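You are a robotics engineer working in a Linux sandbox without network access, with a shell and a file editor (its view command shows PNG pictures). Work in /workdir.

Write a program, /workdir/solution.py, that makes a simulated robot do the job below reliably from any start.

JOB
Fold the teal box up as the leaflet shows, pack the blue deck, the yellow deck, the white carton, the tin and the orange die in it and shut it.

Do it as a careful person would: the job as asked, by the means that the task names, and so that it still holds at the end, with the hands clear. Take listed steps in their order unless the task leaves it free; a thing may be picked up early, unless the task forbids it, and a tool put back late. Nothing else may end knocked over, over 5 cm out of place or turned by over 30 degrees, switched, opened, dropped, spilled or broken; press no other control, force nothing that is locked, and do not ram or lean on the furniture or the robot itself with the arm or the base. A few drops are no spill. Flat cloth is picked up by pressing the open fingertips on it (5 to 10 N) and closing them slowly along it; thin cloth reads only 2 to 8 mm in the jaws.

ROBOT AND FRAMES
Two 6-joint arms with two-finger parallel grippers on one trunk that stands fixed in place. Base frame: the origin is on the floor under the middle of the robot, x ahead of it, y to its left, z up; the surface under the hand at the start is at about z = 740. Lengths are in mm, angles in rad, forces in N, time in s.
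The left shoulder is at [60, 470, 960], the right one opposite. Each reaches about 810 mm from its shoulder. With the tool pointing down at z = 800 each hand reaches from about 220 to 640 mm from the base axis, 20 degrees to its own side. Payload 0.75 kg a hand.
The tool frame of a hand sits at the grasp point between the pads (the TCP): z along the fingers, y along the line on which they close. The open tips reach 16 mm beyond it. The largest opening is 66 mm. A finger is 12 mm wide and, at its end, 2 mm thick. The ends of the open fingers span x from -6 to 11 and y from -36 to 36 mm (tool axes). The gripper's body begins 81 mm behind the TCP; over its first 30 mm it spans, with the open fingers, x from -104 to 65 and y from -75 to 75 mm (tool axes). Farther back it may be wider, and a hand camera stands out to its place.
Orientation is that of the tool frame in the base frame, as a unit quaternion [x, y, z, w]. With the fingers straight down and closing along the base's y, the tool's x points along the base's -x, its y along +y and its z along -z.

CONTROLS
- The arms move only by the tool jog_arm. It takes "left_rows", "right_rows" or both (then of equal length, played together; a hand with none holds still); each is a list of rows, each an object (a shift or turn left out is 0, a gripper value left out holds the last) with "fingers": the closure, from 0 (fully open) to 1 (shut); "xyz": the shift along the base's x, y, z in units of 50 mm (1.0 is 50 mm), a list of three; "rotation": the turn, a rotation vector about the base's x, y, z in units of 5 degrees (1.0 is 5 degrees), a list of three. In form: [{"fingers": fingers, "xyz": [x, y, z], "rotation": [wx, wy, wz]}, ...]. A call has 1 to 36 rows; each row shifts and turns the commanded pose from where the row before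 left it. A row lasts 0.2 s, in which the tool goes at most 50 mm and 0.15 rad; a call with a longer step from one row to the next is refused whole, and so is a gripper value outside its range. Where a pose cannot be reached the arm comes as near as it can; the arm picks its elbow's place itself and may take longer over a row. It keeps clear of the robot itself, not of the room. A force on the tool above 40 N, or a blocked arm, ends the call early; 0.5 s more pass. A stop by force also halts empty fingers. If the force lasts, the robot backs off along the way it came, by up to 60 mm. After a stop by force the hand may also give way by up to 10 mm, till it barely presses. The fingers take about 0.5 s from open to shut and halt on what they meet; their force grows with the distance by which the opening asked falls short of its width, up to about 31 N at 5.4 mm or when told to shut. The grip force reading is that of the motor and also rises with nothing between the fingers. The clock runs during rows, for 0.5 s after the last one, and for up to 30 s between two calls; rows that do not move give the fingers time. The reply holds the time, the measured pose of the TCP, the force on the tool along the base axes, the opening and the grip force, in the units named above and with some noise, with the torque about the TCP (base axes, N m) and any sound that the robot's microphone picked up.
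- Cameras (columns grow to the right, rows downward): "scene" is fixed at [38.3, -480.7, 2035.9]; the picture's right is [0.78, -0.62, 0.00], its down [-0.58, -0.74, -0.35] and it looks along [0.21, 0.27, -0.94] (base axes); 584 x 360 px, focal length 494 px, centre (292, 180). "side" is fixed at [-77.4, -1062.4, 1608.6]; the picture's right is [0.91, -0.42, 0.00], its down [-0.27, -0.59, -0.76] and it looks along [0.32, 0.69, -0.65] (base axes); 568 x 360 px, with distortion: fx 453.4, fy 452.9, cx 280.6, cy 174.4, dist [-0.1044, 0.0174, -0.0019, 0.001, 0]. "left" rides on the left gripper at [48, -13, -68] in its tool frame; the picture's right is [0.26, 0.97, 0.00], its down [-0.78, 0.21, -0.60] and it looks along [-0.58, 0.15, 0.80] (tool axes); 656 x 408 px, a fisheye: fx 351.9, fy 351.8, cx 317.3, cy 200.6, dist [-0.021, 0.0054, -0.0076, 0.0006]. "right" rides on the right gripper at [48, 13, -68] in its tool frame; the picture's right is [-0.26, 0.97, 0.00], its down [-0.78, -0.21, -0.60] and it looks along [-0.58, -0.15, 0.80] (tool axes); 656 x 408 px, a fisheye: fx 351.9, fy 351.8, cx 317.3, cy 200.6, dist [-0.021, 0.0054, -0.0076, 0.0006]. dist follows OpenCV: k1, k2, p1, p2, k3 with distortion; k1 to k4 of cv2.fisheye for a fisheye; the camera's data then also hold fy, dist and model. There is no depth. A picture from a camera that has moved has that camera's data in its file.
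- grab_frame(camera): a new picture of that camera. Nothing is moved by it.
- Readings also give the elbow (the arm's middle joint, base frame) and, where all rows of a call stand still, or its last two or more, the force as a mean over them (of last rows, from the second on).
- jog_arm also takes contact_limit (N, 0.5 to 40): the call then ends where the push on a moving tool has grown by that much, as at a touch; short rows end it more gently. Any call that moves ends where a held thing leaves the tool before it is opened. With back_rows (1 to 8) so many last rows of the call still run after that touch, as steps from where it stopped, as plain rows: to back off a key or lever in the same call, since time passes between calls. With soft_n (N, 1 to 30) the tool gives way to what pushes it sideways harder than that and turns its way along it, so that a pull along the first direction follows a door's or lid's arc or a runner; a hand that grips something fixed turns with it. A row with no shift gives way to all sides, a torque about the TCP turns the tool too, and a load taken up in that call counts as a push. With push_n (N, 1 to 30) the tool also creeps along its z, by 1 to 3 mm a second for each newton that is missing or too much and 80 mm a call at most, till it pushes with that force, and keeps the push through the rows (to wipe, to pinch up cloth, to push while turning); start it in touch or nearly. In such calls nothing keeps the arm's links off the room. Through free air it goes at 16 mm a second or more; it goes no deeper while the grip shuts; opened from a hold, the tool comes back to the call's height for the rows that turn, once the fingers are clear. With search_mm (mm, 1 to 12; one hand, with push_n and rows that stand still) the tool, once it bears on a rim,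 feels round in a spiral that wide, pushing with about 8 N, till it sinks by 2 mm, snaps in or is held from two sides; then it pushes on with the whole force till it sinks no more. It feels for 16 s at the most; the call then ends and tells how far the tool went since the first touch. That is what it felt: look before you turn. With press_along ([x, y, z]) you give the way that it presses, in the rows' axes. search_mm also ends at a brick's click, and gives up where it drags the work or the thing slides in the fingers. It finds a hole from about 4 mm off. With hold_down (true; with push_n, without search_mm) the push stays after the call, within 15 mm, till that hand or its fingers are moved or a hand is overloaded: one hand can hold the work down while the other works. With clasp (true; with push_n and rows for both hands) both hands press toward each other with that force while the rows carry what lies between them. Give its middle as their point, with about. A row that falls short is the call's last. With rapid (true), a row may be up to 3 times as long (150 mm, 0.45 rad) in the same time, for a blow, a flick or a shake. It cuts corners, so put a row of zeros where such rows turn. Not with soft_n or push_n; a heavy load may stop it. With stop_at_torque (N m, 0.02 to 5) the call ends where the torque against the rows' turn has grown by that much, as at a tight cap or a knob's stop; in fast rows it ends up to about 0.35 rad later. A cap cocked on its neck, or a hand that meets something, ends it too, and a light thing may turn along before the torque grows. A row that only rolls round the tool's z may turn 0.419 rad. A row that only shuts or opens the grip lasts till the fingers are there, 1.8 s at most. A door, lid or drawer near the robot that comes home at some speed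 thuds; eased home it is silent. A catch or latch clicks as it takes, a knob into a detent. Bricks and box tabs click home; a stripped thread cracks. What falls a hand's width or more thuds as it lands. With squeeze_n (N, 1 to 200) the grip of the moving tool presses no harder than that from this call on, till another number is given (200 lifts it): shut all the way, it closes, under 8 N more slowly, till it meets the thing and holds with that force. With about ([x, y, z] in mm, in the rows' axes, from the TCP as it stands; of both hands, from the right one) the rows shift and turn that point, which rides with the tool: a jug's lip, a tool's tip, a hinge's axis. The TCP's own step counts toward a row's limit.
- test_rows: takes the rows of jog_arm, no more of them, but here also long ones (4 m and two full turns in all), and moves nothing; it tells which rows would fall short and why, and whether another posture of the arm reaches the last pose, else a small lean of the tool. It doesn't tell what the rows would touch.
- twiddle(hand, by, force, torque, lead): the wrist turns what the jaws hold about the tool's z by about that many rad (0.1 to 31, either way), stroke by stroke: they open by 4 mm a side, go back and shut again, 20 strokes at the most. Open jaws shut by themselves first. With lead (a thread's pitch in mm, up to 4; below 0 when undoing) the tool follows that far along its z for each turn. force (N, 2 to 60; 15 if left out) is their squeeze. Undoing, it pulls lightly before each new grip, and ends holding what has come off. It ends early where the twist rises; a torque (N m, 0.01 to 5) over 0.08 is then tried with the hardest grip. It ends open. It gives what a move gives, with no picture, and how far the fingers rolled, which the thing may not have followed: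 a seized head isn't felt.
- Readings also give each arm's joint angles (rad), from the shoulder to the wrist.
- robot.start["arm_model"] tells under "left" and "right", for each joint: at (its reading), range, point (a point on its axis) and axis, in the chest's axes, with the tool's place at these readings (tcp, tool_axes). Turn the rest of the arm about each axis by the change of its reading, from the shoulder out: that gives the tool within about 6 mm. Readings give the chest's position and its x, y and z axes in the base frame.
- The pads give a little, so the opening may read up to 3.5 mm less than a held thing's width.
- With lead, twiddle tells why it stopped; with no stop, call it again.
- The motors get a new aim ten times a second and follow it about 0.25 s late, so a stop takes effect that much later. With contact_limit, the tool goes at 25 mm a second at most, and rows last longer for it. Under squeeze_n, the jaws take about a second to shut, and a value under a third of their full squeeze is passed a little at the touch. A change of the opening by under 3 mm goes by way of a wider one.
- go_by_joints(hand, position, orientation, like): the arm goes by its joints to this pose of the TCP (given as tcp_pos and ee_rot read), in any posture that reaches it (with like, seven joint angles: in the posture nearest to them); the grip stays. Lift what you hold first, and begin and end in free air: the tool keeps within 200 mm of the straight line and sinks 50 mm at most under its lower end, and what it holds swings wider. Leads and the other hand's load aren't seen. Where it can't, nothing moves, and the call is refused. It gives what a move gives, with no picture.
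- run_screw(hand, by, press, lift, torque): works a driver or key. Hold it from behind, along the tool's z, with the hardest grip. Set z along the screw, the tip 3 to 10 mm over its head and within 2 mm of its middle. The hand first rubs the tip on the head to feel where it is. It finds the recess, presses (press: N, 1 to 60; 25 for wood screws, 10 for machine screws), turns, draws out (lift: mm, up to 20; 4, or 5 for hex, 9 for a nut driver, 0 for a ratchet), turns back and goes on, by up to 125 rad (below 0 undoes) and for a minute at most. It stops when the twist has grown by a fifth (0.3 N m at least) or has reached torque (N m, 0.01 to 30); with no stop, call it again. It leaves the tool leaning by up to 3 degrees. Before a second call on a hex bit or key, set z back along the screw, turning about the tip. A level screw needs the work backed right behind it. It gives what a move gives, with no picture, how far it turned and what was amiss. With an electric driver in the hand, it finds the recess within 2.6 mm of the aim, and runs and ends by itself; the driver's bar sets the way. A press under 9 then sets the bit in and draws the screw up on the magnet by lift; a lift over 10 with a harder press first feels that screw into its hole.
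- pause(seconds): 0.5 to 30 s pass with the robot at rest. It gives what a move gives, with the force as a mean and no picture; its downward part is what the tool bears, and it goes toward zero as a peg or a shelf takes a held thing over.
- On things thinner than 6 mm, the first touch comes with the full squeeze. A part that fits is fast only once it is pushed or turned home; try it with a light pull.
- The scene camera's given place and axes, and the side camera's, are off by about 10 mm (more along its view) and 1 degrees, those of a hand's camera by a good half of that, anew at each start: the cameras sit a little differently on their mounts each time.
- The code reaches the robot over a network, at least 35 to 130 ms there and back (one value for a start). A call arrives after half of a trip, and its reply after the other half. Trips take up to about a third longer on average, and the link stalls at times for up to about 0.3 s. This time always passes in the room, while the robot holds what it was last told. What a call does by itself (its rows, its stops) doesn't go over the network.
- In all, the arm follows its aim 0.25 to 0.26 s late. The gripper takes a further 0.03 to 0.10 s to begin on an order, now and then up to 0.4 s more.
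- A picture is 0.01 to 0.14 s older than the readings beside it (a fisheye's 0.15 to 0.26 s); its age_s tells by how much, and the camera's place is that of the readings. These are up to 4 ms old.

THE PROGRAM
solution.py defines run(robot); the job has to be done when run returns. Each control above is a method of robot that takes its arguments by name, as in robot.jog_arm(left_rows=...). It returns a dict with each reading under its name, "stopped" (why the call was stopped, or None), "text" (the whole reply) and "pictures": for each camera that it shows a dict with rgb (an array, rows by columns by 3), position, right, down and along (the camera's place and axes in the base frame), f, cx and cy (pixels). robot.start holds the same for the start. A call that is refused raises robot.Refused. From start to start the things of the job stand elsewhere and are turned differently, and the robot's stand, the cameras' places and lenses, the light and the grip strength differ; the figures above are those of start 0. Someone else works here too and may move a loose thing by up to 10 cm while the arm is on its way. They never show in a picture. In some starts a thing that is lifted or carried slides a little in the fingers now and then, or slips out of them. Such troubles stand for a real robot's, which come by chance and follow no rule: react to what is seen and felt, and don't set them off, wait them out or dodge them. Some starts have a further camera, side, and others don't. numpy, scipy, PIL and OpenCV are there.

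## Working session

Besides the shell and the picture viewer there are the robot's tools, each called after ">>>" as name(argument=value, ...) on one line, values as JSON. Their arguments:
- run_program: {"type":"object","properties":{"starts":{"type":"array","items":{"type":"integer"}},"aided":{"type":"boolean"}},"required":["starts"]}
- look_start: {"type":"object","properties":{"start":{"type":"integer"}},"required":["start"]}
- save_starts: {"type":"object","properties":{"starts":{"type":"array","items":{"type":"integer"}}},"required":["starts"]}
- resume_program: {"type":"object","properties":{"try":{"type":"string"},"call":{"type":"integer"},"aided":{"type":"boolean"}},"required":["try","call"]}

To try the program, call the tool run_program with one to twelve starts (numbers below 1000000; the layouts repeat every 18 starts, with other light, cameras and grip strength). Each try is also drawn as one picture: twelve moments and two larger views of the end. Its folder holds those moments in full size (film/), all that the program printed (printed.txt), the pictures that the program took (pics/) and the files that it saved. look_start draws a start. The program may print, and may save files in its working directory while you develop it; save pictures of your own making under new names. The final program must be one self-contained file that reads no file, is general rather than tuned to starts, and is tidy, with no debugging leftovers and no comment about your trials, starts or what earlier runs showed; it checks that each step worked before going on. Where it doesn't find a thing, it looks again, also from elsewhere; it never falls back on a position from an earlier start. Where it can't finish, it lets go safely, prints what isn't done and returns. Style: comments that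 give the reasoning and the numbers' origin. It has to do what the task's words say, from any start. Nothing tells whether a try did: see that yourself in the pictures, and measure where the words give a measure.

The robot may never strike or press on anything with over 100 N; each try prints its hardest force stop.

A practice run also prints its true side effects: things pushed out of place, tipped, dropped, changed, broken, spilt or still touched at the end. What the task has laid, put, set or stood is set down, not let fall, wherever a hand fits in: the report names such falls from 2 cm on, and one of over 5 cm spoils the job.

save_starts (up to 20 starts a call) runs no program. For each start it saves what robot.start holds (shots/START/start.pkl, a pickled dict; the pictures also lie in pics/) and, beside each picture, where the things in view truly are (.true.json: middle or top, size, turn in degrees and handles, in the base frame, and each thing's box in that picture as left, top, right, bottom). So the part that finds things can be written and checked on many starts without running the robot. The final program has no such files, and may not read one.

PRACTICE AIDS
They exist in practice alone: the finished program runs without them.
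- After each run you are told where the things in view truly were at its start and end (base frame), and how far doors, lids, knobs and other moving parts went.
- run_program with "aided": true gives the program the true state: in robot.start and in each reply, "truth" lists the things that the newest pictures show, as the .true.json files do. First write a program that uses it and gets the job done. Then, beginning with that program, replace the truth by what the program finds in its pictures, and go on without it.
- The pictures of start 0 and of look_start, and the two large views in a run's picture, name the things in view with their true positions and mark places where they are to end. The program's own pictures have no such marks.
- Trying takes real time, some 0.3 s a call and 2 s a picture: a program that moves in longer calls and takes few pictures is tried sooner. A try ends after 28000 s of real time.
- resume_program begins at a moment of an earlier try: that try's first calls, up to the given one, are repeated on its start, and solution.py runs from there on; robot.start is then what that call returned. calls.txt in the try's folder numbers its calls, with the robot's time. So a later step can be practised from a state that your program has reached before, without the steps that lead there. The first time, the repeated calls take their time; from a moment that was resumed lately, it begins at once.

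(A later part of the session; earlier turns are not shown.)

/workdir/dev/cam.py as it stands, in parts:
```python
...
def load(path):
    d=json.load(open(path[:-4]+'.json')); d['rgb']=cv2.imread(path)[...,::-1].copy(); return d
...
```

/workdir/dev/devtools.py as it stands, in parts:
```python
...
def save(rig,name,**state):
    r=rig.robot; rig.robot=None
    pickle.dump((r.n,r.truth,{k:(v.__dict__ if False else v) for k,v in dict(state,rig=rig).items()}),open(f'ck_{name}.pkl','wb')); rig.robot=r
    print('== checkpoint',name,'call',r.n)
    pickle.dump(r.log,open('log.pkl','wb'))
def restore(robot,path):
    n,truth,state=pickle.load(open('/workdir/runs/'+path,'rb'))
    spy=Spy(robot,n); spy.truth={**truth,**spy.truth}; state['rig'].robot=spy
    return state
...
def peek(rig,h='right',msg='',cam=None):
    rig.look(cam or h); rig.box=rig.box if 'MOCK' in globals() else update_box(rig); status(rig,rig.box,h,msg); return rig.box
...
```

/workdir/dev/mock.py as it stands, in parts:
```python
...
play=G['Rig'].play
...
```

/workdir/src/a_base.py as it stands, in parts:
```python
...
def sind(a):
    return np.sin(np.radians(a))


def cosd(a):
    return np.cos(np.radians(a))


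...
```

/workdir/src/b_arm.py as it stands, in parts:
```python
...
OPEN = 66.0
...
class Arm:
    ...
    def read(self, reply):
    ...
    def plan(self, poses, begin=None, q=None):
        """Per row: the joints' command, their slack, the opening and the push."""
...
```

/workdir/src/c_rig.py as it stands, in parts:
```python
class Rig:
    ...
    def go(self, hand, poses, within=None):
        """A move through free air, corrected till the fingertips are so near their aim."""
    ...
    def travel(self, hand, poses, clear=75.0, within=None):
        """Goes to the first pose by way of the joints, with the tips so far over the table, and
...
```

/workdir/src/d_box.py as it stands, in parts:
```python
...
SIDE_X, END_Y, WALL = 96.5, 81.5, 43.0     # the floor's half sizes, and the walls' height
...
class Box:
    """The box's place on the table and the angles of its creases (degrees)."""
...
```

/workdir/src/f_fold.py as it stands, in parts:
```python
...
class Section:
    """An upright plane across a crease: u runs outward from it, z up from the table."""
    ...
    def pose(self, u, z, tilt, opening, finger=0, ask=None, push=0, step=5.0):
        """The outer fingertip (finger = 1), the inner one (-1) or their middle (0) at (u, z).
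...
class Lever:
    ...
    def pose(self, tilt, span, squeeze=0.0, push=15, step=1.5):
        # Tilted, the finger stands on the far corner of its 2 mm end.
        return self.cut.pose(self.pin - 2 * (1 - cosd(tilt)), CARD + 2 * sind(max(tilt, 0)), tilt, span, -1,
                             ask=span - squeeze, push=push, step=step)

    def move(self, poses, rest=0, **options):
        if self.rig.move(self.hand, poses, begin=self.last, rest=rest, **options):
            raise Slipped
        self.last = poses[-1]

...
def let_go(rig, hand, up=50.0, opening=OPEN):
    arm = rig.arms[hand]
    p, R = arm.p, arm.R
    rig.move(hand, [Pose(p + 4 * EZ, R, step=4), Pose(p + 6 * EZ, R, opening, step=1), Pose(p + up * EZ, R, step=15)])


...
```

```bash
cd /workdir && cat dev/devtools.py exp/e11.py build.sh dev/show.py dev/mock.py
```

```text
import pickle, os
np.set_printoptions(suppress=True, linewidth=200, precision=1)
TN={'front wall':'front','wall top':'top','inner wall':'inner','back wall':'back','lid':'lid','lid flap':'flap','left side':'side1','right side':'side-1','left front ear':'front ear1','right front ear':'front ear-1','left back ear':'back ear1','right back ear':'back ear-1','left lid wing':'wing1','right lid wing':'wing-1'}
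class Spy:
    """counts calls, keeps the truth"""
    def __init__(s,robot,n=0):
        s._r=robot; s.n=n; s.start=robot.start; s.truth={}; s.Refused=robot.Refused; s.log=[]; s.fresh=set(); s.take(robot.start)
    def take(s,r):
        if 'truth' in r and r.get('pictures'):
            s.fresh=set()
            for t in r['truth']: s.truth[t['name']]=t; s.fresh.add(t['name'])
    def __getattr__(s,name):
        def f(**k):
            s.n+=1; r=getattr(s._r,name)(**k); s.take(r); s.last=r
            extra=[l for l in r['text'].split('\n') if not l.startswith(('left_','right_','chest','time','taken','stops so','left joints','right joints','truth'))]
            if extra or r['stopped']: print('  !!',s.n,r['stopped'],extra)
            s.log.append((s.n,name,k,{a:b for a,b in r.items() if a!='pictures'}))
            return r
        return f
def angles(spy):
    return {TN[n[9:]]:round(t["now"]) for n,t in spy.truth.items() if n[9:] in TN and n in spy.fresh and abs(t["now"])>=1.5}
def true_box(spy):
    t=spy.truth['teal box']; b=Box(t['centre'][0],t['centre'][1],wrap(t['yaw']-180))
    for n,u in spy.truth.items():
        if n[9:] in TN: b.angle[TN[n[9:]]]=u['now']
    return b
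def status(rig,box,h,msg=''):
    a=rig.arms[h]; t=rig.robot.truth.get('teal box',{})
    Rb=box.R.T@a.R
    I=lambda v:','.join('%d'%round(x) for x in v)
    print(f'{rig.robot.n} {msg} {h[0]} p',','.join('%.1f'%x for x in box.local(a.p)),'z',I(Rb[:,2]*100),'op',a.opening,'g',a.grip,'F',I(a.force@box.R),*(('|',I(t.get('centre')),t.get('yaw'),t.get('tilt'),str(angles(rig.robot)).replace("'",'').replace(': ','=')) if rig.robot.log and rig.robot.log[-1][1]=='grab_frame' else ()))
def save(rig,name,**state):
    r=rig.robot; rig.robot=None
    pickle.dump((r.n,r.truth,{k:(v.__dict__ if False else v) for k,v in dict(state,rig=rig).items()}),open(f'ck_{name}.pkl','wb')); rig.robot=r
    print('== checkpoint',name,'call',r.n)
    pickle.dump(r.log,open('log.pkl','wb'))
def restore(robot,path):
    n,truth,state=pickle.load(open('/workdir/runs/'+path,'rb'))
    spy=Spy(robot,n); spy.truth={**truth,**spy.truth}; state['rig'].robot=spy
    return state
import sys,types
_m=types.ModuleType('sol'); sys.modules['sol']=_m
for _n,_c in list(globals().items()):
    if isinstance(_c,type) and _c.__module__==__name__: _c.__module__='sol'; setattr(_m,_n,_c)
def true_box(spy):
    t=spy.truth['teal box']; b=Box(t['centre'][0],t['centre'][1],wrap(t['yaw']-180))
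    for n,u in spy.truth.items():
        if n[9:] in TN: b.angle[TN[n[9:]]]=u['now']
    ys=[]
    for n,s in (('teal box front wall',1),('teal box back wall',-1)):
        if n in spy.fresh: ys.append(np.degrees(np.arctan2(*(s*np.array(spy.truth[n]['axis'])[1::-1]))))
    if ys: b.yaw=b.yaw+np.clip(wrap(np.mean(ys)-b.yaw,180),-.5,.5)
    return b
def peek(rig,h='right',msg='',cam=None):
    rig.look(cam or h); rig.box=rig.box if 'MOCK' in globals() else update_box(rig); status(rig,rig.box,h,msg); return rig.box
def setup(robot):
    rig=Rig(Spy(robot)); box=rig.box=true_box(rig.robot)
    for h in HANDS:
        v=View(h,robot.start['pictures'][h]); rig.place_view(v,rig.arms[h]); calibrate_mount(rig.arms[h],v)
    R=box.R; park(rig,'right')
    for h,views in (('left',(((0,170,170),(-.0,-.45,-1),(1,0,0)),((-60,130,150),(.4,-.5,-1),(0,1,0)),((30,150,200),(.4,-.7,-1),(.5,1,0)))),
                    ('right',(((0,-60,150),(-.5,0,-1),(0,1,0)),((-40,0,130),(0,-.4,-1),(-1,.3,0)),((60,-20,130),(.1,-.3,-1),(-1,0,0)),((0,-120,150),(0,.1,-1),(-1,0,0))))):
        S=[]; a=rig.arms[h]
        for (x,y,z),zz,yy in views:
            try: rig.travel(h,[Pose(box.at(x,y,z),R@tool(zz,yy))])
            except Failed as e: print(e); continue
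            s,good,seen=sight_blank(rig,h,box,(40,30,20,12,8,5,3)); S.append(s); calibrate_joints(a,S)
        if h=='left': rig.go(h,[Pose((330,300,1000),tool((0,0,-1),(0,1,0)))])
    return rig,box

def update_box(rig):
    b=true_box(rig.robot)
    if 'teal box' not in rig.robot.fresh: b.x,b.y,b.yaw=rig.box.x,rig.box.y,rig.box.yaw; print('   (box not in view)')
    for n,m in TN.items():
        if 'teal box '+n not in rig.robot.fresh: b.angle[m]=rig.box.angle[m]
    return b

def over(rig,h='right',msg='',y=-40):
    b=rig.box
    rig.travel(h,[Pose(b.at(0,y,140),b.R@tool((0,0,-1),(-1,0,0)),OPEN)]); return peek(rig,h,msg)
def lever(rig,x,y,out,width,names,goal,elastic=12,tries=6,extra=0):
    h='right'; a=rig.arms[h]; margin=4
    for k in range(tries):
        rest=sum(rig.box.angle[n] for n in names)+extra
        if rest>=goal: return True
        for cam in ((out[1],-out[0]),(-out[1],out[0])):
            cut=Section(rig.box,x,y,out,cam)
            if a.reaches([cut.pose(width-30,0,t,0) for t in (-4,20,42)]): break
        Lever(rig,h,cut,width).stroke(rest,margin,elastic); peek(rig,h,'\n   ')
        if rest<4: margin=min(margin+2,8)
        if 'MOCK' in globals(): rig.box.angle[names[0]]+=28
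    return sum(rig.box.angle[n] for n in names)+extra>=goal
def recal(rig):
    h='right'; a=rig.arms[h]; box=rig.box; S=[]
    for (x,y,z),zz,yy in (((0,-60,150),(-.5,0,-1),(0,1,0)),((-40,0,130),(0,-.4,-1),(-1,.3,0)),((60,-20,130),(.1,-.3,-1),(-1,0,0)),((0,-120,150),(0,.1,-1),(-1,0,0)),((60,0,100),(.3,0,-1),(-1,0,0))):
        try: rig.travel(h,[Pose(box.at(x,y,z),box.R@tool(zz,yy))])
        except Failed as e: print(e); continue
        s,good,seen=sight_blank(rig,h,box,(20,12,8,5,3)); S.append(s); calibrate_joints(a,S)
def place(rig):
    h='right'; t=rig.robot.truth['red parts board']; edge=t['centre'][1]-(100 if abs(wrap(t['yaw'],180))>45 else 150)
    b=rig.box; goal=Box(378,min(-165,edge-195-90*abs(sind(b.yaw))),b.yaw)
    if np.hypot(b.x-goal.x,b.y-goal.y)>15:
        slide_blank(rig,h,b,goal); rig.box=goal; peek(rig,h,'slid')
def park(rig,h):
    s=1 if h=='left' else -1
    rig.travel(h,[Pose((330,s*330,900),tool((0,0,-1),(0,1,0)))])

def run(robot):
    rig,box=setup(robot); h='right'; a=rig.arms[h]
    place(rig); recal(rig); save(rig,'slid')
    for s in (-1,1):
        if not lever(rig,s*SIDE_X,-10,(s,0),WALL,[f'side{s}'],70): return
    save(rig,'sides')
    for s,end in ((1,1),(1,-1),(-1,-1),(-1,1)):
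        fold_ear(rig,h,rig.box,s,end); peek(rig,h,'free')
    over(rig); save(rig,'ears')
#!/bin/bash
cd /workdir; cat src/[a-y]_*.py dev/devtools.py "$1" > solution.py; python3 -m py_compile solution.py
import sys,glob,cv2,numpy as np,os
# show.py run [n1 n2 ...|-k for last k] 
run=sorted(glob.glob('/workdir/runs/'+sys.argv[1]+'*'))[-1] if sys.argv[1]!='L' else sorted(glob.glob('/workdir/runs/*'))[-1]
fs=sorted(glob.glob(run+'/pics/*.png'),key=lambda f:int(os.path.basename(f).split('_')[0])); fs=[f for f in fs if '/000_' not in f]
a=sys.argv[2:]; cols=3
if a and a[0].startswith('c'): cols=int(a[0][1:]); a=a[1:]
if not a: print([os.path.basename(f)[:-4] for f in fs]); sys.exit()
if a[0].startswith('-'): fs=fs[int(a[0]):]
else: fs=[fs[int(i)] for i in a]
ims=[]
for f in fs:
    im=cv2.imread(f)
    if 'left' in f or 'right' in f: im=cv2.rotate(im,cv2.ROTATE_180)
    im=(255*(im/255.)**0.75).astype(np.uint8)
    im=cv2.resize(im,(656,408),interpolation=cv2.INTER_CUBIC); cv2.putText(im,os.path.basename(f)[:-4],(4,18),0,.6,(0,255,255),2); ims.append(im)
cols=min(cols,len(ims))
while len(ims)%cols: ims.append(ims[0]*0)
g=np.vstack([np.hstack(ims[i:i+cols]) for i in range(0,len(ims),cols)])
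if g.shape[1]>1600: g=cv2.resize(g,None,fx=1600/g.shape[1],fy=1600/g.shape[1],interpolation=cv2.INTER_AREA)
cv2.imwrite('/tmp/a.png',g)
# dry run: perfect arms, stale pictures.  mock.py START
import sys,os,pickle,runpy,numpy as np,io,contextlib
from scipy.spatial.transform import Rotation as Rot
os.makedirs('/tmp/mock',exist_ok=True); os.chdir('/tmp/mock')
G=runpy.run_path('/workdir/solution.py'); G=G['run'].__globals__
st=pickle.load(open(f'/workdir/shots/{sys.argv[1]}/start.pkl','rb'))
import json
th={}
for c in ['scene','side','left','right']:
    for t in json.load(open(f'/workdir/shots/{sys.argv[1]}/pics/000_{c}.true.json'))['things']: th[t['name']]=t
st['truth']=list(th.values())
class Rb:
    start=st
    class Refused(Exception): pass
    def __getattr__(s,n):
        def f(**k):
            for h in('left','right'):
                rows=k.get(h+'_rows',[]); assert len(rows)<=36
                for r in rows: assert np.linalg.norm(r['xyz'])<1 and np.linalg.norm(r['rotation'])*5<8.59,r
            return dict(stopped=None,text='',pictures={k['camera']:st['pictures'][k['camera']]} if 'camera' in k else {})
        return f
play=G['Rig'].play
def play2(self,plans,**o):
    r=play(self,plans,**o)
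    for h in plans:
        a=self.arms[h]; a.q=a.order+a.droop(a.q)-a.bias-a.slack-a.give(a.q,a.push); a.opening=a.opening_asked; a.grip=10
    return r
G['Rig'].play=play2
G['MOCK']=True
if 'correct' in G: G['correct']=lambda *a,**k:None
if 'calibrate_joints' in G: G['calibrate_joints']=lambda *a,**k:None
b=io.StringIO()
try:
    with contextlib.redirect_stdout(b): G['run'](Rb())
    print('mock ok')
finally:
    if len(sys.argv)>2: print(b.getvalue())
```

View /workdir/start0/pics/000_scene.png

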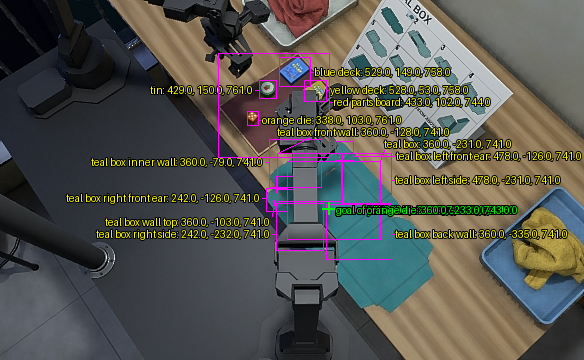

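```bash
cd /workdir && ls runs/031_start2 runs/031_start2/film && cat runs/031_start2/printed.txt | cut -c1-260 | tail -40; ls pics | head
```

```text
runs/031_start2:
calls.txt
ck_ears.pkl
ck_sides.pkl
ck_slid.pkl
film
film.png
log.pkl
pics
printed.txt
solution.py

runs/031_start2/film:
00_0s.png
01_21s.png
02_41s.png
03_69s.png
04_94s.png
05_112s.png
06_134s.png
07_161s.png
08_198s.png
09_259s.png
10_315s.png
11_361s.png
19 slid r p 1.8,-59.0,72.7 z 0,0,-100 op 66.1 g 0.0 F 0,0,-3 | 416,-212,741 179.0 0 {}
== checkpoint slid call 29
..op 59.4 behind 15.9 6.5; rock 26 -0.6 g7; bite 0.4; rock 34 0.1 g6; rock 63 -0.9 g2; 43 
    r p -112.9,-11.3,72.5 z -9,0,-100 op 65.8 g 0.1 F 0,0,-2 | 421,-207,741 179.0 0 {side-1=30}
meet 25.0 -3.8 g5; rock 61 -2.7 g6; rock 100 -9.4 g0; closed 14.5 6.1; 56 
    r p -106.3,-11.9,69.8 z -8,-1,-100 op 65.9 g 0.0 F -1,0,-2 | 426,-206,741 179.0 0 {side-1=83, front ear-1=-3, back ear-1=-3}
....op 61.0 behind 17.4 6.5; rock 25 -0.5 g7; bite 0.3; rock 32 -0.1 g7; rock 63 -8.5 g0; 76 
    r p 119.9,-8.0,70.4 z 9,0,-100 op 65.7 g 0.1 F 0,1,-2 | 416,-208,741 178.0 0 {side1=22}
meet 23.8 -3.1 g6; rock 52 -2.6 g5; rock 96 -6.6 g2;   !! 85 stopped in row 14 (right hand): the held thing left the tool; the commanded pose is now the measured one ['stopped in row 14 (right hand): the held thing left the tool; the commanded pose is now the 
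slipped; 87 
    r p 97.8,-13.0,73.0 z 69,-3,-73 op 65.9 g 0.0 F 2,1,-2 | 396,-210,742 178.0 0 {side-1=83, side1=72}
== checkpoint sides call 87
96 free r p 64.7,86.1,68.8 z -3,2,-100 op 30.2 g 0.1 F 4,3,0 | 399,-212,741 180.0 0 {side-1=82, front ear-1=-3, side1=72, front ear1=80}
105 free r p 64.5,-91.7,73.7 z 0,1,-100 op 29.9 g 0.0 F 3,3,-2 | 433,-190,742 162.0 0 {side-1=82, back ear-1=-3, side1=72, front ear1=80, back ear1=68}
117 free r p -67.3,-84.7,76.1 z 2,2,-100 op 29.8 g 0.0 F 0,0,-3 | 429,-183,742 168.0 0 {side-1=82, front ear-1=-3, back ear-1=78, side1=72, back ear1=68}
126 free r p -67.3,81.3,68.2 z 3,1,-100 op 29.9 g 0.0 F 0,0,-2 | 430,-187,742 167.0 0 {side-1=82, front ear-1=81, back ear-1=78, side1=72, front ear1=80}
128  r p 1.4,-44.5,138.6 z -1,-1,-100 op 66.0 g 0.0 F 2,3,-1 | 430,-187,742 167.0 0 {side-1=82, front ear-1=81, back ear-1=78, side1=72, front ear1=80, back ear1=68}
== checkpoint ears call 128
```

```bash
cd /workdir && python3 dev/show.py 031_start2 c2 -4
```

```text
(no output)
```

View /tmp/a.png

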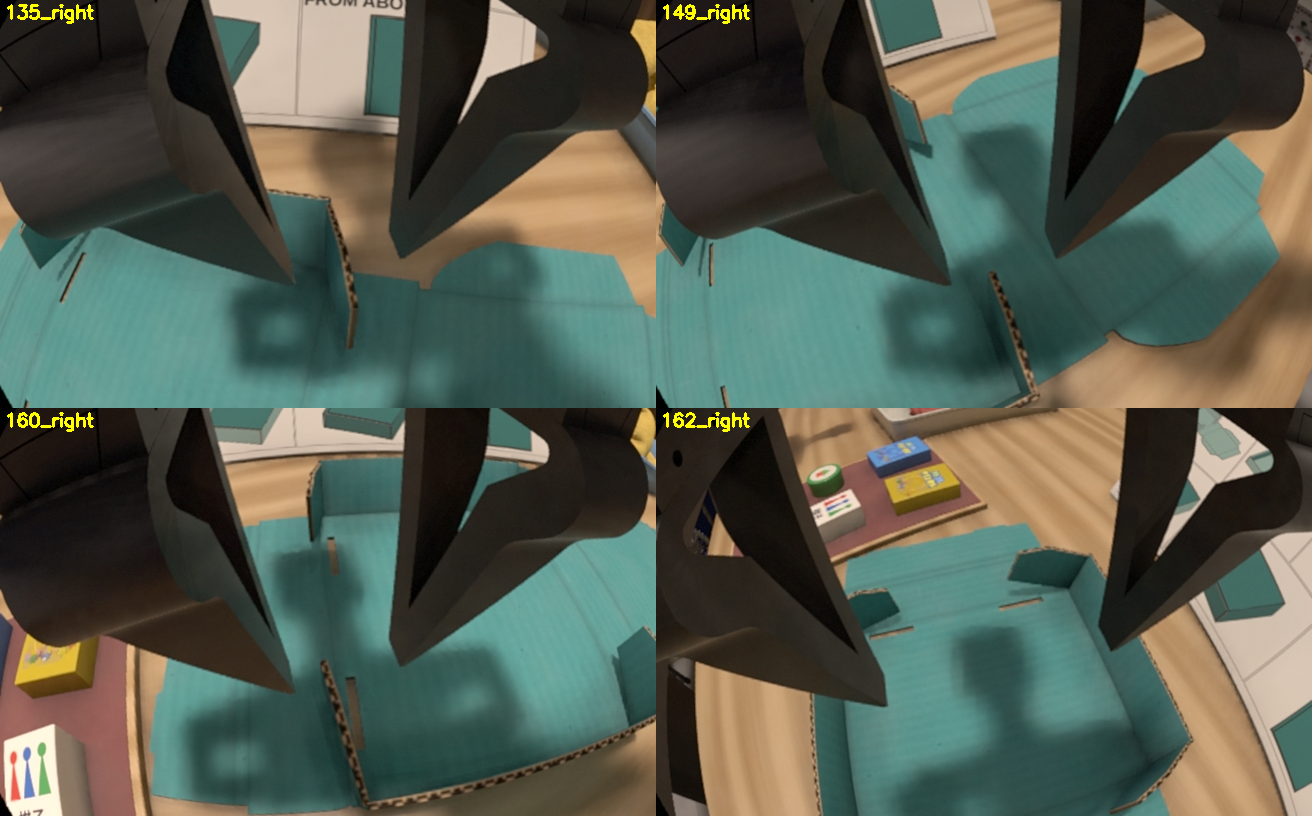

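View /workdir/runs/031_start2/film.png

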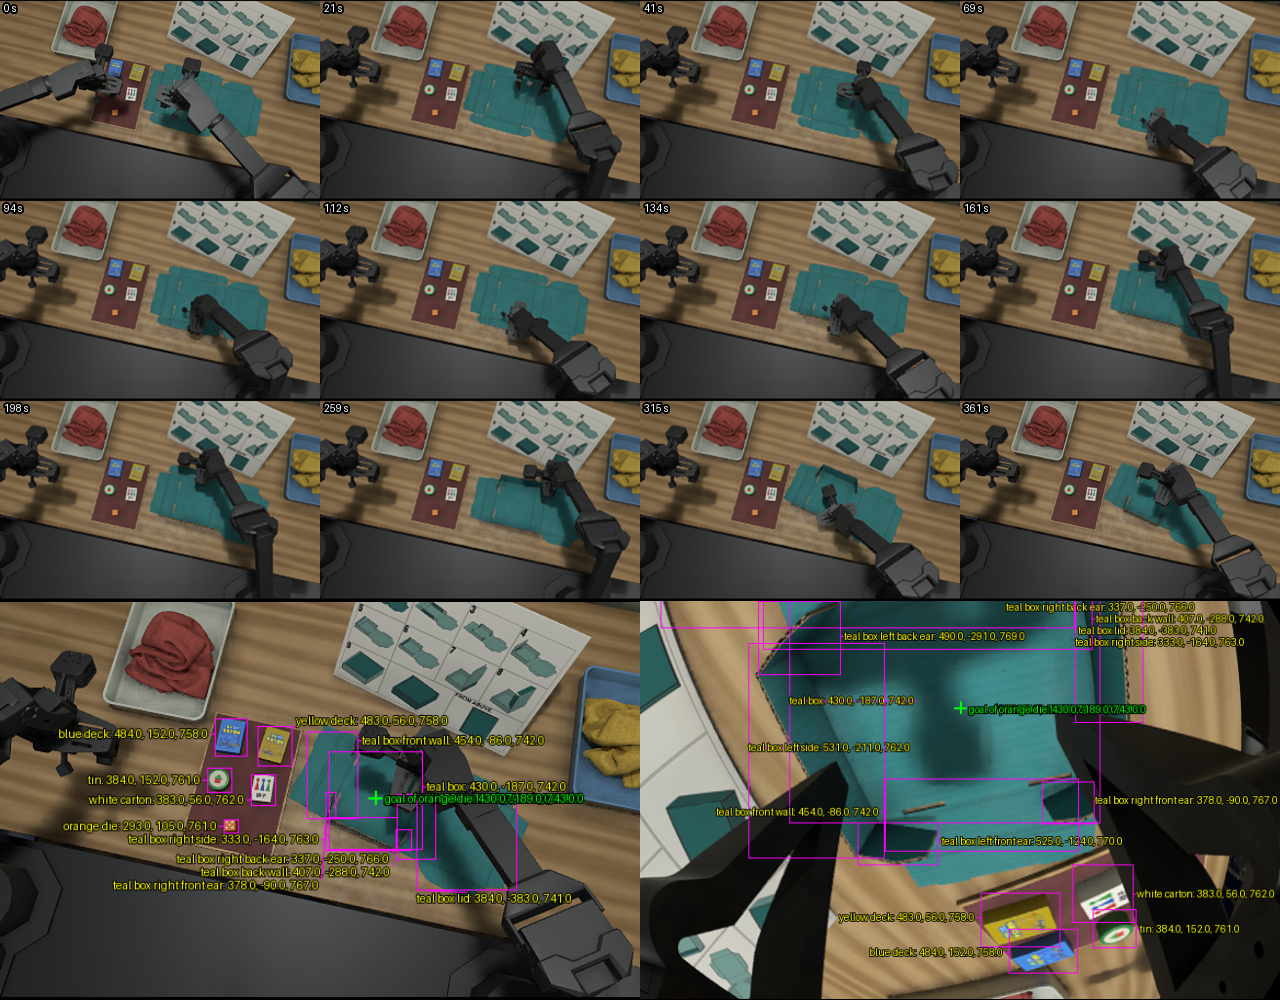

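```bash
cd /workdir && for i in 3 4 5 6 7; do echo "--- e$i"; cut -c1-220 exp/e$i.py; done | head -120
```

```text
--- e3

def pinch(box,s,y,xi,op,tilt,push,step=1.0,dz=0,lean=0,ask=None):
    # inner fingertip at xi, outer one `op` away, raised by tilt; the lower one touches
    zi=max(CARD,-op*sind(tilt))+dz
    I=vec(xi,0,zi+5*abs(sind(lean))); c=vec(cosd(tilt),0,sind(tilt)); z=vec(c[2],0,-c[0]); m=I+c*op/2; M=vec(s,1,1)
    return Pose(box.at(s*m[0],y,m[2]),box.R@tool(z*M,c*M*(-s))@turn(EY,lean),op if ask is None else ask,(0,0,-push),step)
def ee(rig,box,h):
    a=rig.arms[h]; th=rig.robot.truth['teal box right side']['now']
    return 'th %.1f e %.2f'%(th,a.opening*a.R[2,1]-43*sind(th))
def run(robot):
    S=restore(robot,'006_start2/ck_above.pkl'); rig,box=S['rig'],S['box']; h='right'; a=rig.arms[h]; R=box.R
    first=True
    for name,t0,push,lean,ask in (('A',-5,8,0,51),('A',-5,8,0,51),('B',-4,14,0,51),('C',-5,5,0,52),('D',-5,8,25,51),('E',-3,14,0,53)):
        if not first:
            rig.move(h,[Pose(a.p+EZ*5,a.R,66)])
            P=pinch(box,-1,30,77.5,66,t0,0,step=10,dz=10,lean=lean); rig.go(h,[P]); rig.look(h); box=true_box(rig.robot); correct(rig,h,box)
            rig.go(h,[pinch(box,-1,30,77.5,66,t0,0,step=10,dz=7,lean=lean)],within=1.5)
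        first=False
        prev=pinch(box,-1,30,77.5,66,t0,push,step=3,lean=lean); rig.move(h,[prev],rest=1)
        P=pinch(box,-1,30,78,60,t0,push,step=5,lean=lean)
        rig.move(h,[P],begin=prev,rest=2); prev=P; status(rig,box,h,name)
        P=pinch(box,-1,30,82,55,-1,push,step=.5,lean=lean,ask=ask)
        rig.move(h,[P],begin=prev,rest=0); prev=P; status(rig,box,h,name)
        for t in (4,11.5):
            P=pinch(box,-1,30,81,55,t,push,step=1,lean=lean,ask=ask)
            rig.move(h,[P],begin=prev,rest=0); prev=P
            rig.look(h)
            status(rig,box,h,f't {t:.1f} '+ee(rig,box,h))
            if a.grip<1: break
        P=Pose(a.p+EZ*6,a.R,None,step=10); a.push*=0; rig.move(h,[P])
--- e4

def pinch(box,s,y,xi,op,tilt,push,step=1.0,dz=0,lean=0,ask=None):
    zi=max(CARD,-op*sind(tilt))+dz
    I=vec(xi,0,zi+5*abs(sind(lean))); c=vec(cosd(tilt),0,sind(tilt)); z=vec(c[2],0,-c[0]); m=I+c*op/2; M=vec(s,1,1)
    return Pose(box.at(s*m[0],y,m[2]),box.R@tool(z*M,c*M*(-s))@turn(EY,lean),op if ask is None else ask,(0,0,-push),step)
def held(box,s,y,th,r=6,op=0,step=5):
    w=vec(cosd(th),0,sind(th)); M=vec(s,1,1); m=vec(SIDE_X,0,CARD/2)+r*w
    return Pose(box.at(s*m[0],y,m[2]),box.R@tool(-w*M,vec(-w[2],0,w[0])*M*s),op,step=step)
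def run(robot):
    S=restore(robot,'014_start2/ck_straddle.pkl'); rig,box=S['rig'],S['box']; h='right'; a=rig.arms[h]; R=box.R
    prev=pinch(box,-1,30,79,66,0,6); P=pinch(box,-1,30,79,60,0,12,ask=55,step=5); rig.move(h,[P],begin=prev,rest=2); prev=P; status(rig,box,h,'sq')
    for th in (20,35,50,62):
        d=vec(17+43*cosd(th),43*sind(th)-1.25); n=np.linalg.norm(d); op=np.sqrt(n*n-5**2); t=np.degrees(np.arctan2(d[1],d[0])-np.arcsin(5/n))
        P=pinch(box,-1,30,79,op,t,12,ask=op-4,step=2); rig.move(h,[P],begin=prev,rest=0); prev=P; rig.look(h); status(rig,box,h,f'th {th}')
    Ps=[pinch(box,-1,30,79,62,t-4,8,step=5),pinch(box,-1,30,80,62,3,8,step=5)]; rig.move(h,Ps,begin=prev,rest=1); prev=Ps[-1]; rig.look(h); status(rig,box,h,'back')
    save(rig,'back',box=box)
    for xi,op,t in ((82,46,5),(84,36,12),(88,20,12),(93,4,3)):
        P=pinch(box,-1,30,xi,op,t,4,step=3); rig.move(h,[P],begin=prev,rest=1); prev=P; rig.look(h); status(rig,box,h,f'close {op}')
    rig.move(h,[held(box,-1,30,90)],rest=2); rig.look(h); status(rig,box,h,'held')
    save(rig,'held',box=box)
    for th,wait in ((90,0),(110,0),(110,10),(130,0)):
        rig.move(h,[held(box,-1,30,th,r=8)],rest=2)
        if wait: rig.call('pause',seconds=wait)
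        rig.look(h); status(rig,box,h,f'held {th} {wait}')
        rig.move(h,[held(box,-1,30,90,r=8,op=3),held(box,-1,30,90,r=8,op=60)],rest=3); rig.look(h); status(rig,box,h,'   free')
        rig.move(h,[held(box,-1,30,90,r=8,op=30),held(box,-1,30,90,r=8,op=10),held(box,-1,30,90,r=8,op=0)],rest=2)
--- e5

def side_wall(rig,s):
    h='right'; a=rig.arms[h]; box=rig.box
    for i in range(4):
        cut=Section(box,s*SIDE_X,0,(s,0),(0,-1))
        ok=prise(rig,h,cut,WALL,max(0,box.angle[f'side{s}']))
        let_go(rig,h); box.angle[f'side{s}']=25; box=peek(rig,h,f'prised {ok}')
        if box.angle[f'side{s}']>15: break
    save(rig,f'prised{s}')
    cut=Section(box,s*SIDE_X,-30*(s>0),(s,0),(0,-1),25*(s>0))
    ang,r=take_panel(rig,h,cut,WALL,box.angle[f'side{s}']); peek(rig,h,f'taken {ang:.0f} {r:.1f}')
    rig.move(h,[cut.holding(t,r,lift=2) for t in np.linspace(ang,117,6)[1:]]); peek(rig,h,'over')
    rig.move(h,[cut.holding(t,r,lift=2) for t in (105,92)]); peek(rig,h,'back')
    save(rig,f'held{s}',r=r)
    return r
def run(robot):
    rig,box=setup(robot); h='right'; a=rig.arms[h]
    save(rig,'cal')
    r=side_wall(rig,-1)
    to=Box(385,-195,0); cut=Section(to,-SIDE_X,0,(-1,0),(0,-1))
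    rig.go(h,[cut.holding(92,r,lift=3,step=8)]); to.angle=rig.box.angle; rig.box=to; peek(rig,h,'moved')
    let_go(rig,h,70,30); peek(rig,h,'free'); save(rig,'moved')
    r=side_wall(rig,1)
    let_go(rig,h,70,30); peek(rig,h,'free'); save(rig,'sides')
--- e6

def run(robot):
    S=restore(robot,'018_start2/ck_held-1.pkl'); rig,r=S['rig'],S['r']; h='right'; a=rig.arms[h]; box=rig.box
    def C(): return Section(rig.box,-SIDE_X,0,(-1,0),(0,-1))
    def arc(cut,a0,a1,r): return [cut.holding(t,r,lift=1) for t in np.linspace(a0,a1,int(abs(a1-a0)/12)+2)[1:]]
    cut=C(); now=92
    for th,wait in ((117,30),(145,0)):
        rig.move(h,arc(cut,now,th,r))
        if wait: rig.call('pause',seconds=wait)
        peek(rig,h,f'over {th} {wait}')
        rig.move(h,arc(cut,th,80,r)); rig.move(h,[cut.holding(80,r,56,lift=1)],rest=3); peek(rig,h,'free')
        rig.call('pause',seconds=20); peek(rig,h,'later')
        cut=C(); rig.move(h,[cut.holding(80,r,20,lift=2),cut.holding(80,r,0,lift=2)],rest=3); now=80
    rig.move(h,arc(cut,now,140,r)); peek(rig,h,'140')
    save(rig,'140',r=r)
    r=24
    def on(th,tilt,op): return cut.pose(r*cosd(th)+1.25*sind(th),1.25+r*sind(th)-1.25*cosd(th),tilt,op,1,step=4)
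    rig.move(h,[on(140,45,3),on(142,30,15),on(145,15,45),on(148,0,60)]); peek(rig,h,'tip')
    rig.move(h,[on(160,0,60)]); peek(rig,h,'tip')
    rig.move(h,[on(176,-3,60)]); peek(rig,h,'tip')
    rig.move(h,[on(150,0,60),cut.pose(0,50,0,66,1),cut.pose(25,70,0,66,1)]); peek(rig,h,'free')
    rig.call('pause',seconds=20); peek(rig,h,'later')
--- e7

def side_wall(rig,s):
    h='right'; a=rig.arms[h]; box=rig.box
    for i in range(4):
        cut=Section(box,s*SIDE_X,0,(s,0),(0,-1))
        ok=prise(rig,h,cut,WALL,max(0,box.angle[f'side{s}']))
        let_go(rig,h); box.angle[f'side{s}']=25; box=peek(rig,h,f'prised {ok}')
        if box.angle[f'side{s}']>15: break
    cut=Section(box,s*SIDE_X,-30*(s>0),(s,0),(0,-1),25*(s>0))
    ang,r=take_panel(rig,h,cut,WALL,box.angle[f'side{s}']); peek(rig,h,f'taken {ang:.0f} {r:.1f}')
    rig.move(h,[cut.holding(t,r,lift=2) for t in np.linspace(ang,92,4)[1:]]); peek(rig,h,'up')
    return r
def run(robot):
```

```bash
cd /workdir && for s in 0 7 9; do echo "--- $s"; cut -c1-200 runs/031_start$s/printed.txt | grep -v free | sed 's/ z [-0-9,]* op.*|/ |/' | head -24; done
```

```text
--- 0
19 slid r p -3.3,-39.3,75.9 | 380,-192,742 180.0 0 {}
== checkpoint slid call 29
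.......slipped; 46 
    r p -110.2,-12.6,67.5 | 378,-189,741 -179.0 0 {}
....  !! 58 stopped in row 14 (right hand): the force on the tool passed its limit at 41 N (the readings are from after the stop); the commanded pose is now the measured one ['stops so far: 1, the har
slipped;   !! 59 None ['stops so far: 1, the hardest at 41 N']
60 
    r p -111.3,-13.7,67.2 | 380,-186,741 -179.0 0 {}
  !! 61 None ['stops so far: 1, the hardest at 41 N']
  !! 62 None ['stops so far: 1, the hardest at 41 N']
  !! 63 None ['stops so far: 1, the hardest at 41 N']
  !! 64 None ['stops so far: 1, the hardest at 41 N']
.  !! 65 None ['stops so far: 1, the hardest at 41 N']
.  !! 66 None ['stops so far: 1, the hardest at 41 N']
.  !! 67 None ['stops so far: 1, the hardest at 41 N']
.  !! 68 None ['stops so far: 1, the hardest at 41 N']
.  !! 69 None ['stops so far: 1, the hardest at 41 N']
.  !! 70 stopped in row 12 (right hand): the force on the tool passed its limit at 40 N (the readings are from after the stop); the commanded pose is now the measured one ['stops so far: 2, the hardes
slipped;   !! 71 None ['stops so far: 2, the hardest at 41 N']
72 
    r p -112.9,-14.8,66.4 | 382,-183,742 -178.0 0 {}
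  !! 73 None ['stops so far: 2, the hardest at 41 N']
  !! 74 None ['stops so far: 2, the hardest at 41 N']
  !! 75 None ['stops so far: 2, the hardest at 41 N']
--- 7
21 slid r p -3.6,-57.8,72.1 | 417,-213,741 -177.0 0 {}
== checkpoint slid call 31
...op 63.6 behind 19.5 5.2; rock 27 -0.5 g5; bite -0.3; rock 35 -0.5 g9; rock 67 -3.5 g1;   !! 46 stopped in row 2 (right hand): the force on the tool passed its limit at 40 N (the readings are from a
slipped;   !! 47 None ['stops so far: 1, the hardest at 40 N']
48 
    r p -117.0,-19.5,82.8 | 439,-205,741 -177.0 0 {side-1=24}
  !! 49 None ['stops so far: 1, the hardest at 40 N']
  !! 50 None ['stops so far: 1, the hardest at 40 N']
  !! 51 None ['stops so far: 1, the hardest at 40 N']
meet 24.2 -3.3 g6;   !! 52 None ['stops so far: 1, the hardest at 40 N']
rock 54 -2.0 g6;   !! 53 None ['stops so far: 1, the hardest at 40 N']
rock 98 -7.9 g0;   !! 54 None ['stops so far: 1, the hardest at 40 N']
closed 11.0 0.1;   !! 55 None ['stops so far: 1, the hardest at 40 N']
  !! 56 None ['stops so far: 1, the hardest at 40 N']
  !! 57 None ['stops so far: 1, the hardest at 40 N']
58 
    r p -116.1,-13.7,71.2 | 455,-206,741 -178.0 0 {side-1=75}
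  !! 59 None ['stops so far: 1, the hardest at 40 N']
  !! 60 None ['stops so far: 1, the hardest at 40 N']
  !! 61 None ['stops so far: 1, the hardest at 40 N']
  !! 62 None ['stops so far: 1, the hardest at 40 N']
  !! 63 None ['stops so far: 1, the hardest at 40 N']
  !! 64 None ['stops so far: 1, the hardest at 40 N']
  !! 65 None ['stops so far: 1, the hardest at 40 N']
--- 9
  !! 3 None ['left hand out of reach, approached as far as the arm can: row 7 (row 7: the arm would meet the other arm; short by 4.0 mm and 0.07 rad)']
20 slid r p 1.3,-55.6,75.3 | 382,-203,742 -164.0 0 {}
24 slid r p 5.3,-53.8,74.9 | 379,-204,742 -164.0 0 {}
28 slid r p 5.4,-54.2,72.6 | 381,-206,741 -164.0 0 {}
== checkpoint slid call 38
..op 58.7 behind 15.1 9.7; rock 25 -0.5 g7; bite 0.6; rock 33 -0.0 g6; rock 62 -7.3 g2; 55 
    r p -126.3,-10.3,74.8 | 395,-198,741 -164.0 0 {side-1=28}
meet 25.0 -2.7 g7; rock 59 -1.8 g7; rock 100 -8.2 g0; closed 12.5 6.3; 69 
    r p -107.5,-11.7,72.9 | 404,-195,741 -164.0 0 {side-1=81}
.....op 59.5 behind 16.1 5.7; rock 24 -7.0 g0; bite 0.1; rock 30 0.3 g6; rock 60 -8.1 g0; 90 
    r p 109.1,-11.1,67.5 | 402,-195,741 -165.0 0 {side1=13}
meet 21.8 -0.7 g7; rock 40 -0.7 g7;   !! 95 stopped in row 11 (right hand): the held thing left the tool; the commanded pose is now the measured one ['stopped in row 11 (right hand): the held thing le
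slipped; 97 
    r p 111.6,-8.1,80.6 | 385,-203,742 -164.0 0 {side-1=81, side1=22}
meet 23.7 -7.1 g2; rock 51 -8.0 g0; rock 95 -9.0 g0; closed 12.1 0.1; 109 
    r p 106.5,-10.8,70.0 | 381,-203,742 -166.0 0 {side1=11}
meet 21.6 -0.8 g5; rock 38 -0.8 g6; rock 72 -8.5 g0; 118 
    r p 119.4,-7.9,71.9 | 369,-208,741 -166.0 0 {side1=17}
meet 22.5 -4.2 g7; rock 45 -3.1 g4; rock 80 -6.5 g2; 127 
    r p 120.6,-3.8,72.1 | 354,-215,741 -165.0 0 {side1=30}
meet 25.0 -2.0 g6; rock 62 -1.6 g5; rock 100 -7.7 g0; closed 11.2 0.1; 137 
    r p 118.4,-5.9,73.2 | 336,-220,742 -165.0 0 {side-1=80, side1=73}
== checkpoint sides call 137
182  r p -3.0,-47.4,144.3 | 346,-214,742 -175.0 0 {front ear-1=77, side-1=80, front ear1=80, side1=73, back ear1=74, back ear-1=80}
```

```bash
cd /workdir && python3 - <<'E'
import re
s=open('dev/devtools.py').read()
s=s.replace("""            if extra or r['stopped']: print('  !!',s.n,r['stopped'],extra)""","""            extra=[l[:150] for l in extra if not l.startswith(('stopped','stops so'))]
            if extra or r['stopped']: print('  !!',s.n,(r['stopped'] or '')[:90],extra)""")
open('dev/devtools.py','w').write(s)
E
cat > exp/e14.py <<'E'

def see(rig,msg,h='left',cam='scene'):
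    if 'MOCK' in globals(): print(msg); return rig.box
    return peek(rig,h,msg,cam)
def run(robot):
    rig=restore(robot,'031_start2/ck_ears.pkl')['rig']; L,Rt=rig.arms['left'],rig.arms['right']; box=rig.box
    def hold(b,z,op=0,push=0,step=8): return Section(b,-SIDE_X,-20,(-1,0),(0,1),-35).pose(1,z,0,op,push=push,step=step)
    rig.travel('right',[hold(box,75,40,step=30),hold(box,12,40,step=12)],within=2)
    rig.move('right',[hold(box,12)],rest=3,squeeze_n=200)
    b=Box(385,-205,0); b.angle=box.angle; rig.box=b
    rig.go('right',[hold(box,20),hold(b,20),hold(b,47)]); see(rig,'lifted','right')
    cut=Section(b,0,END_Y,(0,1),(1,0))
    def outer(u,z,t=-40,op=OPEN,step=5): return cut.pose(u,z,t,op,1,step=step)
    rig.travel('left',[outer(105,70,step=30),outer(105,6,step=12)],within=2)
    rig.move('left',[outer(72,6)]); see(rig,'under',cam='left')
    rig.move('right',[hold(b,12,push=20,step=3)]); see(rig,'down',cam='left')
    rig.move('left',[outer(70*cosd(a),70*sind(a)) for a in (10,25,40,55,70,85)]); see(rig,'up',cam='left')
    save(rig,'up')
    b2=Box(372,-110,0); b2.angle=b.angle; rig.box=b2
    cut=Section(b2,0,END_Y,(0,1),(1,0))
    rig.move('right',[hold(b,12,push=3)])
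    rig.play({'left':L.plan([outer(6,72,step=6)]),'right':Rt.plan([hold(b2,12,push=3,step=6)])})
    rig.move('right',[hold(b2,12,push=20)]); see(rig,'carried')
    save(rig,'carried')
    rig.move('left',[outer(-3.5-30*sind(a),47+30*cosd(a),-40+a/3,step=3) for a in (0,20,40,60,80,90)]); see(rig,'plough',cam='left')
    def inner(a,op=None,t=0,r=28):
        u,z=-7-r*cosd(a)-2*sind(a),43-r*sind(a)+2*cosd(a)
        return cut.pose(u,z,t,op if op is not None else 2-u,-1,step=3)
    rig.move('left',[outer(-33,46,-10,0),inner(0,0,-5),inner(0,45,-5),inner(20),inner(40)]); see(rig,'40',cam='left')
    rig.move('left',[inner(60),inner(75)]); see(rig,'75',cam='left')
    rig.move('left',[cut.pose(-3.5,14,0,0,step=3)],rest=4,squeeze_n=200); see(rig,'shut',cam='left')
    rig.move('left',[cut.pose(-3.5,14,0,40),cut.pose(-3.5,14,0,40),cut.pose(-3.5,90,-15,40,step=15)]); see(rig,'free',cam='left')
    let_go(rig,'right',80,40); see(rig,'end','right')
    save(rig,'front')
E
cat > dev/mockck.py <<'E'
# dry run from a checkpoint: perfect arms, stale pictures.  mockck.py START [v]
exec(open('/workdir/dev/mock.py').read())
E
./build.sh exp/e14.py && python3 dev/mock.py 2 v
```

```text
  !! 129  ['']
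  !! 130  ['']
  !! 131  ['']
  !! 132  ['']
  !! 133  ['']
lifted
Traceback (most recent call last):
  File "/workdir/dev/mock.py", line 34, in <module>
    with contextlib.redirect_stdout(b): G['run'](Rb())
                                        ~~~~~~~~^^^^^^
  File "/workdir/solution.py", line 974, in run
    rig.travel('left',[outer(105,70,step=30),outer(105,6,step=12)],within=2)
    ~~~~~~~~~~^^^^^^^^^^^^^^^^^^^^^^^^^^^^^^^^^^^^^^^^^^^^^^^^^^^^^^^^^^^^^^
  File "/workdir/solution.py", line 382, in travel
    self.go(hand, way + poses, within)
    ~~~~~~~^^^^^^^^^^^^^^^^^^^^^^^^^^^
  File "/workdir/solution.py", line 360, in go
    self.move(hand, poses)
    ~~~~~~~~~^^^^^^^^^^^^^
  File "/workdir/solution.py", line 348, in move
    steps = self.arms[hand].plan(poses, begin)
  File "/workdir/solution.py", line 244, in plan
    raise Failed(f"the {self.name} arm can't reach {to.p.round()}")
sol.Failed: the left arm can't reach [385. -44. 767.]
```

```bash
cd /workdir && sed -i 's/(0,1),(1,0))/(0,1),(-1,0))/' exp/e14.py && sed -i "s/if not l.startswith(('stopped','stops so'))/if l and not l.startswith(('stopped','stops so'))/" dev/devtools.py && rm dev/mockck.py && ./build.sh exp/e14.py && python3 dev/mock.py 2 v 2>&1 | tail -22; python3 - <<'E'
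import pickle
st=pickle.load(open('/workdir/shots/2/start.pkl','rb'))
print(st['arm_model']['right']['range'], st['pictures'].keys())
E
```

```text
lifted
under
down
up
== checkpoint up call 138
carried
== checkpoint carried call 141

Traceback (most recent call last):
  File "/workdir/dev/mock.py", line 34, in <module>
    with contextlib.redirect_stdout(b): G['run'](Rb())
                                        ~~~~~~~~^^^^^^
  File "/workdir/solution.py", line 985, in run
    rig.move('left',[outer(-3.5-30*sind(a),47+30*cosd(a),-40+a/3,step=3) for a in (0,20,40,60,80,90)]); see(rig,'plough',cam='left')
    ~~~~~~~~^^^^^^^^^^^^^^^^^^^^^^^^^^^^^^^^^^^^^^^^^^^^^^^^^^^^^^^^^^^^^^^^^^^^^^^^^^^^^^^^^^^^^^^^^^
  File "/workdir/solution.py", line 348, in move
    steps = self.arms[hand].plan(poses, begin)
  File "/workdir/solution.py", line 244, in plan
    raise Failed(f"the {self.name} arm can't reach {to.p.round()}")
sol.Failed: the left arm can't reach [372. -94. 800.]
[[-3.05433, 3.05433], [-1.81514, 1.22173], [0.0, 0.0], [0.03491, 3.10669], [-3.05433, 3.05433], [-1.8326, 2.19911], [-3.05433, 3.05433]] dict_keys(['scene', 'right', 'left', 'side'])
```

```bash
cd /workdir && python3 - <<'E'
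s=open('exp/e14.py').read()
s=s.replace("cut=Section(b2,0,END_Y,(0,1),(-1,0))","cut=Section(b2,0,END_Y,(0,1),(-1,0),15)")
s=s.replace("outer(6,72,step=6)","outer(6,72,op=32,step=6)")
s=s.replace("-40+a/3,step=3) for a in (0,20,40,60,80,90)]","-40+a/9,32,step=3) for a in (0,20,40,60,80,90)]")
s=s.replace("[outer(-33,46,-10,0),inner(0,0,-5),inner(0,45,-5),inner(20),inner(40)]","[outer(-33,46,-25,0),inner(0,0,-10),inner(0,45,-5),inner(20,t=-5),inner(40)]")
open('exp/e14.py','w').write(s)
E
./build.sh exp/e14.py && python3 dev/mock.py 2 v 2>&1 | tail -8
```

```text
plough
40
75
shut
free
end
== checkpoint front call 147
```

>>> resume_program(try="031_start2", call=128, aided=true)

```text
start 2: the program ran to its end; ended at 416 s after 35 calls; force stops 1, the hardest at 52 N; side effects: travel box right back ear is still touched; picture: runs/038_start2/film.png
truly, at the start (base frame, mm): teal box middle [419.0, -180.0, 741.0], turned 177.0 degrees; blue deck middle [484.0, 151.0, 758.0], turned -87.0 degrees; teal box inside top [418.0, -182.0, 743.0], turned 177.0 degrees; yellow deck middle [483.0, 55.0, 758.0], turned -94.0 degrees; white carton middle [383.0, 56.0, 762.0], turned -85.0 degrees; tin middle [384.0, 152.0, 761.0], turned -90.0 degrees; orange die middle [293.0, 104.0, 761.0], turned -76.0 degrees; red parts board middle [388.0, 104.0, 744.0], turned -90.0 degrees; teal box right side middle [301.0, -174.0, 741.0], turned to 0.0 degrees (shut 90.0, open 0.0); teal box inner wall middle [427.0, -28.0, 741.0], turned to 0.0 degrees (shut 90.0, open 0.0); teal box right front ear middle [306.0, -69.0, 741.0], turned to -0.0 degrees (shut 90.0, open 0.0); teal box wall top middle [425.0, -52.0, 741.0], turned to -0.0 degrees (shut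 90.0, open 0.0); teal box front wall middle [424.0, -77.0, 741.0], turned to -0.0 degrees (shut 90.0, open 0.0); teal box right back ear middle [295.0, -276.0, 741.0], turned to 0.0 degrees (shut 90.0, open 0.0); teal box back wall middle [413.0, -283.0, 741.0], turned to -0.0 degrees (shut 90.0, open 0.0); teal box left side middle [537.0, -187.0, 741.0], turned to 0.0 degrees (shut 90.0, open 0.0)
truly, at the end (base frame, mm): teal box middle [310.0, -173.0, 742.0], turned 164.0 degrees; blue deck middle [483.0, 155.0, 758.0], turned -90.0 degrees; teal box inside top [310.0, -175.0, 743.0], turned 164.0 degrees; yellow deck middle [478.0, 59.0, 758.0], turned -97.0 degrees; white carton middle [378.0, 68.0, 762.0], turned -88.0 degrees; tin middle [383.0, 159.0, 761.0], turned -93.0 degrees; orange die middle [291.0, 116.0, 761.0], turned -79.0 degrees; teal box right side middle [211.0, -144.0, 762.0], turned to 71.3 degrees (shut 90.0, open 0.0); teal box inner wall middle [353.0, -27.0, 742.0], turned to -0.1 degrees (shut 90.0, open 0.0); teal box wall top middle [346.0, -50.0, 742.0], turned to 0.3 degrees (shut 90.0, open 0.0); teal box right front ear middle [240.0, -43.0, 762.0], turned to -1.3 degrees (shut 90.0, open 0.0); teal box front wall middle [339.0, -74.0, 742.0], turned to 0.0 degrees (shut 90.0, open 0.0); teal box left front ear middle [453.0, -105.0, 744.0], turned to 0.0 degrees (shut 90.0, open 0.0); teal box right back ear middle [184.0, -243.0, 762.0], turned to 4.4 degrees (shut 90.0, open 0.0); red parts board middle [386.0, 112.0, 744.0], turned -93.0 degrees; teal box back wall middle [281.0, -272.0, 741.0], turned to -0.0 degrees (shut 90.0, open 0.0)
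truly, parts that move: teal box right side turns from 90 (shut) to 0 (open) degrees: 0 at the start, 0 to 141.6 on the way, 71.3 at the end; teal box inner wall turns from 90 (shut) to 0 (open) degrees: 0 at the start, -0.1 to 0 on the way, -0.1 at the end; teal box right front ear turns from 90 (shut) to 0 (open) degrees: -0 at the start, -15 to -0 on the way, -1.3 at the end; teal box wall top turns from 90 (shut) to 0 (open) degrees: -0 at the start, -0.1 to 0.7 on the way, 0.3 at the end; teal box front wall turns from 90 (shut) to 0 (open) degrees: -0 at the start, -0.1 to 0.4 on the way, 0 at the end; teal box right back ear turns from 90 (shut) to 0 (open) degrees: 0 at the start, -15 to 4.4 on the way, 4.4 at the end; teal box back wall turns from 90 (shut) to 0 (open) degrees: -0 at the start, -0.1 to 0.7 on the way, -0 at the end; teal box left side turns from 90 (shut) to 0 (open) degrees: 0 at the start, 0 to 26.8 on the way, 6.6 at the end
138 lifted r p -48.5,-67.6,41.1 z -12,45,-89 op 0.0 g 17.2 F 1,2,-2 | 357,-207,741 163.0 0 {side-1=80, side1=7}
143 under l p -9.5,132.8,30.3 z 19,-62,-77 op 66.1 g 0.1 F -4,2,1 | 357,-207,741 163.0 0 {side-1=80}
145 down l p -8.6,129.4,30.7 z 19,-62,-76 op 66.1 g 0.1 F -2,3,1 | 357,-204,741 163.0 0 {side-1=80}
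147 up l p 9.7,65.5,96.1 z 19,-62,-76 op 66.1 g 0.1 F -7,5,0 | 358,-203,741 163.0 0 {side-1=80}
== checkpoint up call 147
151 carried l p -18.1,162.3,82.8 z 47,-48,-74 op 31.6 g 0.2 F 4,-3,-1 | 330,-189,742 158.0 0 {side-1=69}
== checkpoint carried call 151
153 plough l p -2.9,120.5,58.1 z 42,-36,-83 op 31.6 g 0.1 F -4,4,0 | 330,-189,742 158.0 0 {side-1=69}
155 40 l p -14.4,149.2,31.5 z 24,8,-97 op 31.4 g 0.0 F -6,5,1 | 330,-189,742 158.0 0 {side-1=69}
157 75 l p -16.1,154.6,18.2 z 24,8,-97 op 18.3 g 0.1 F 6,-5,-2 | 330,-189,742 158.0 0 {side-1=69}
159 shut l p -18.7,158.0,13.4 z 24,8,-97 op 0.0 g 17.0 F 6,-5,-2 | 330,-189,742 158.0 0 {side-1=69}
161 free l p -19.2,160.4,88.1 z 33,-15,-93 op 40.0 g 0.1 F 5,-3,0 | 330,-189,741 158.0 0 {side-1=69}
163 end r p -70.2,43.0,90.1 z -17,56,-81 op 40.4 g 0.1 F 0,-1,-1 | 310,-173,742 164.0 0 {side-1=71, back ear-1=4}
== checkpoint front call 163
```

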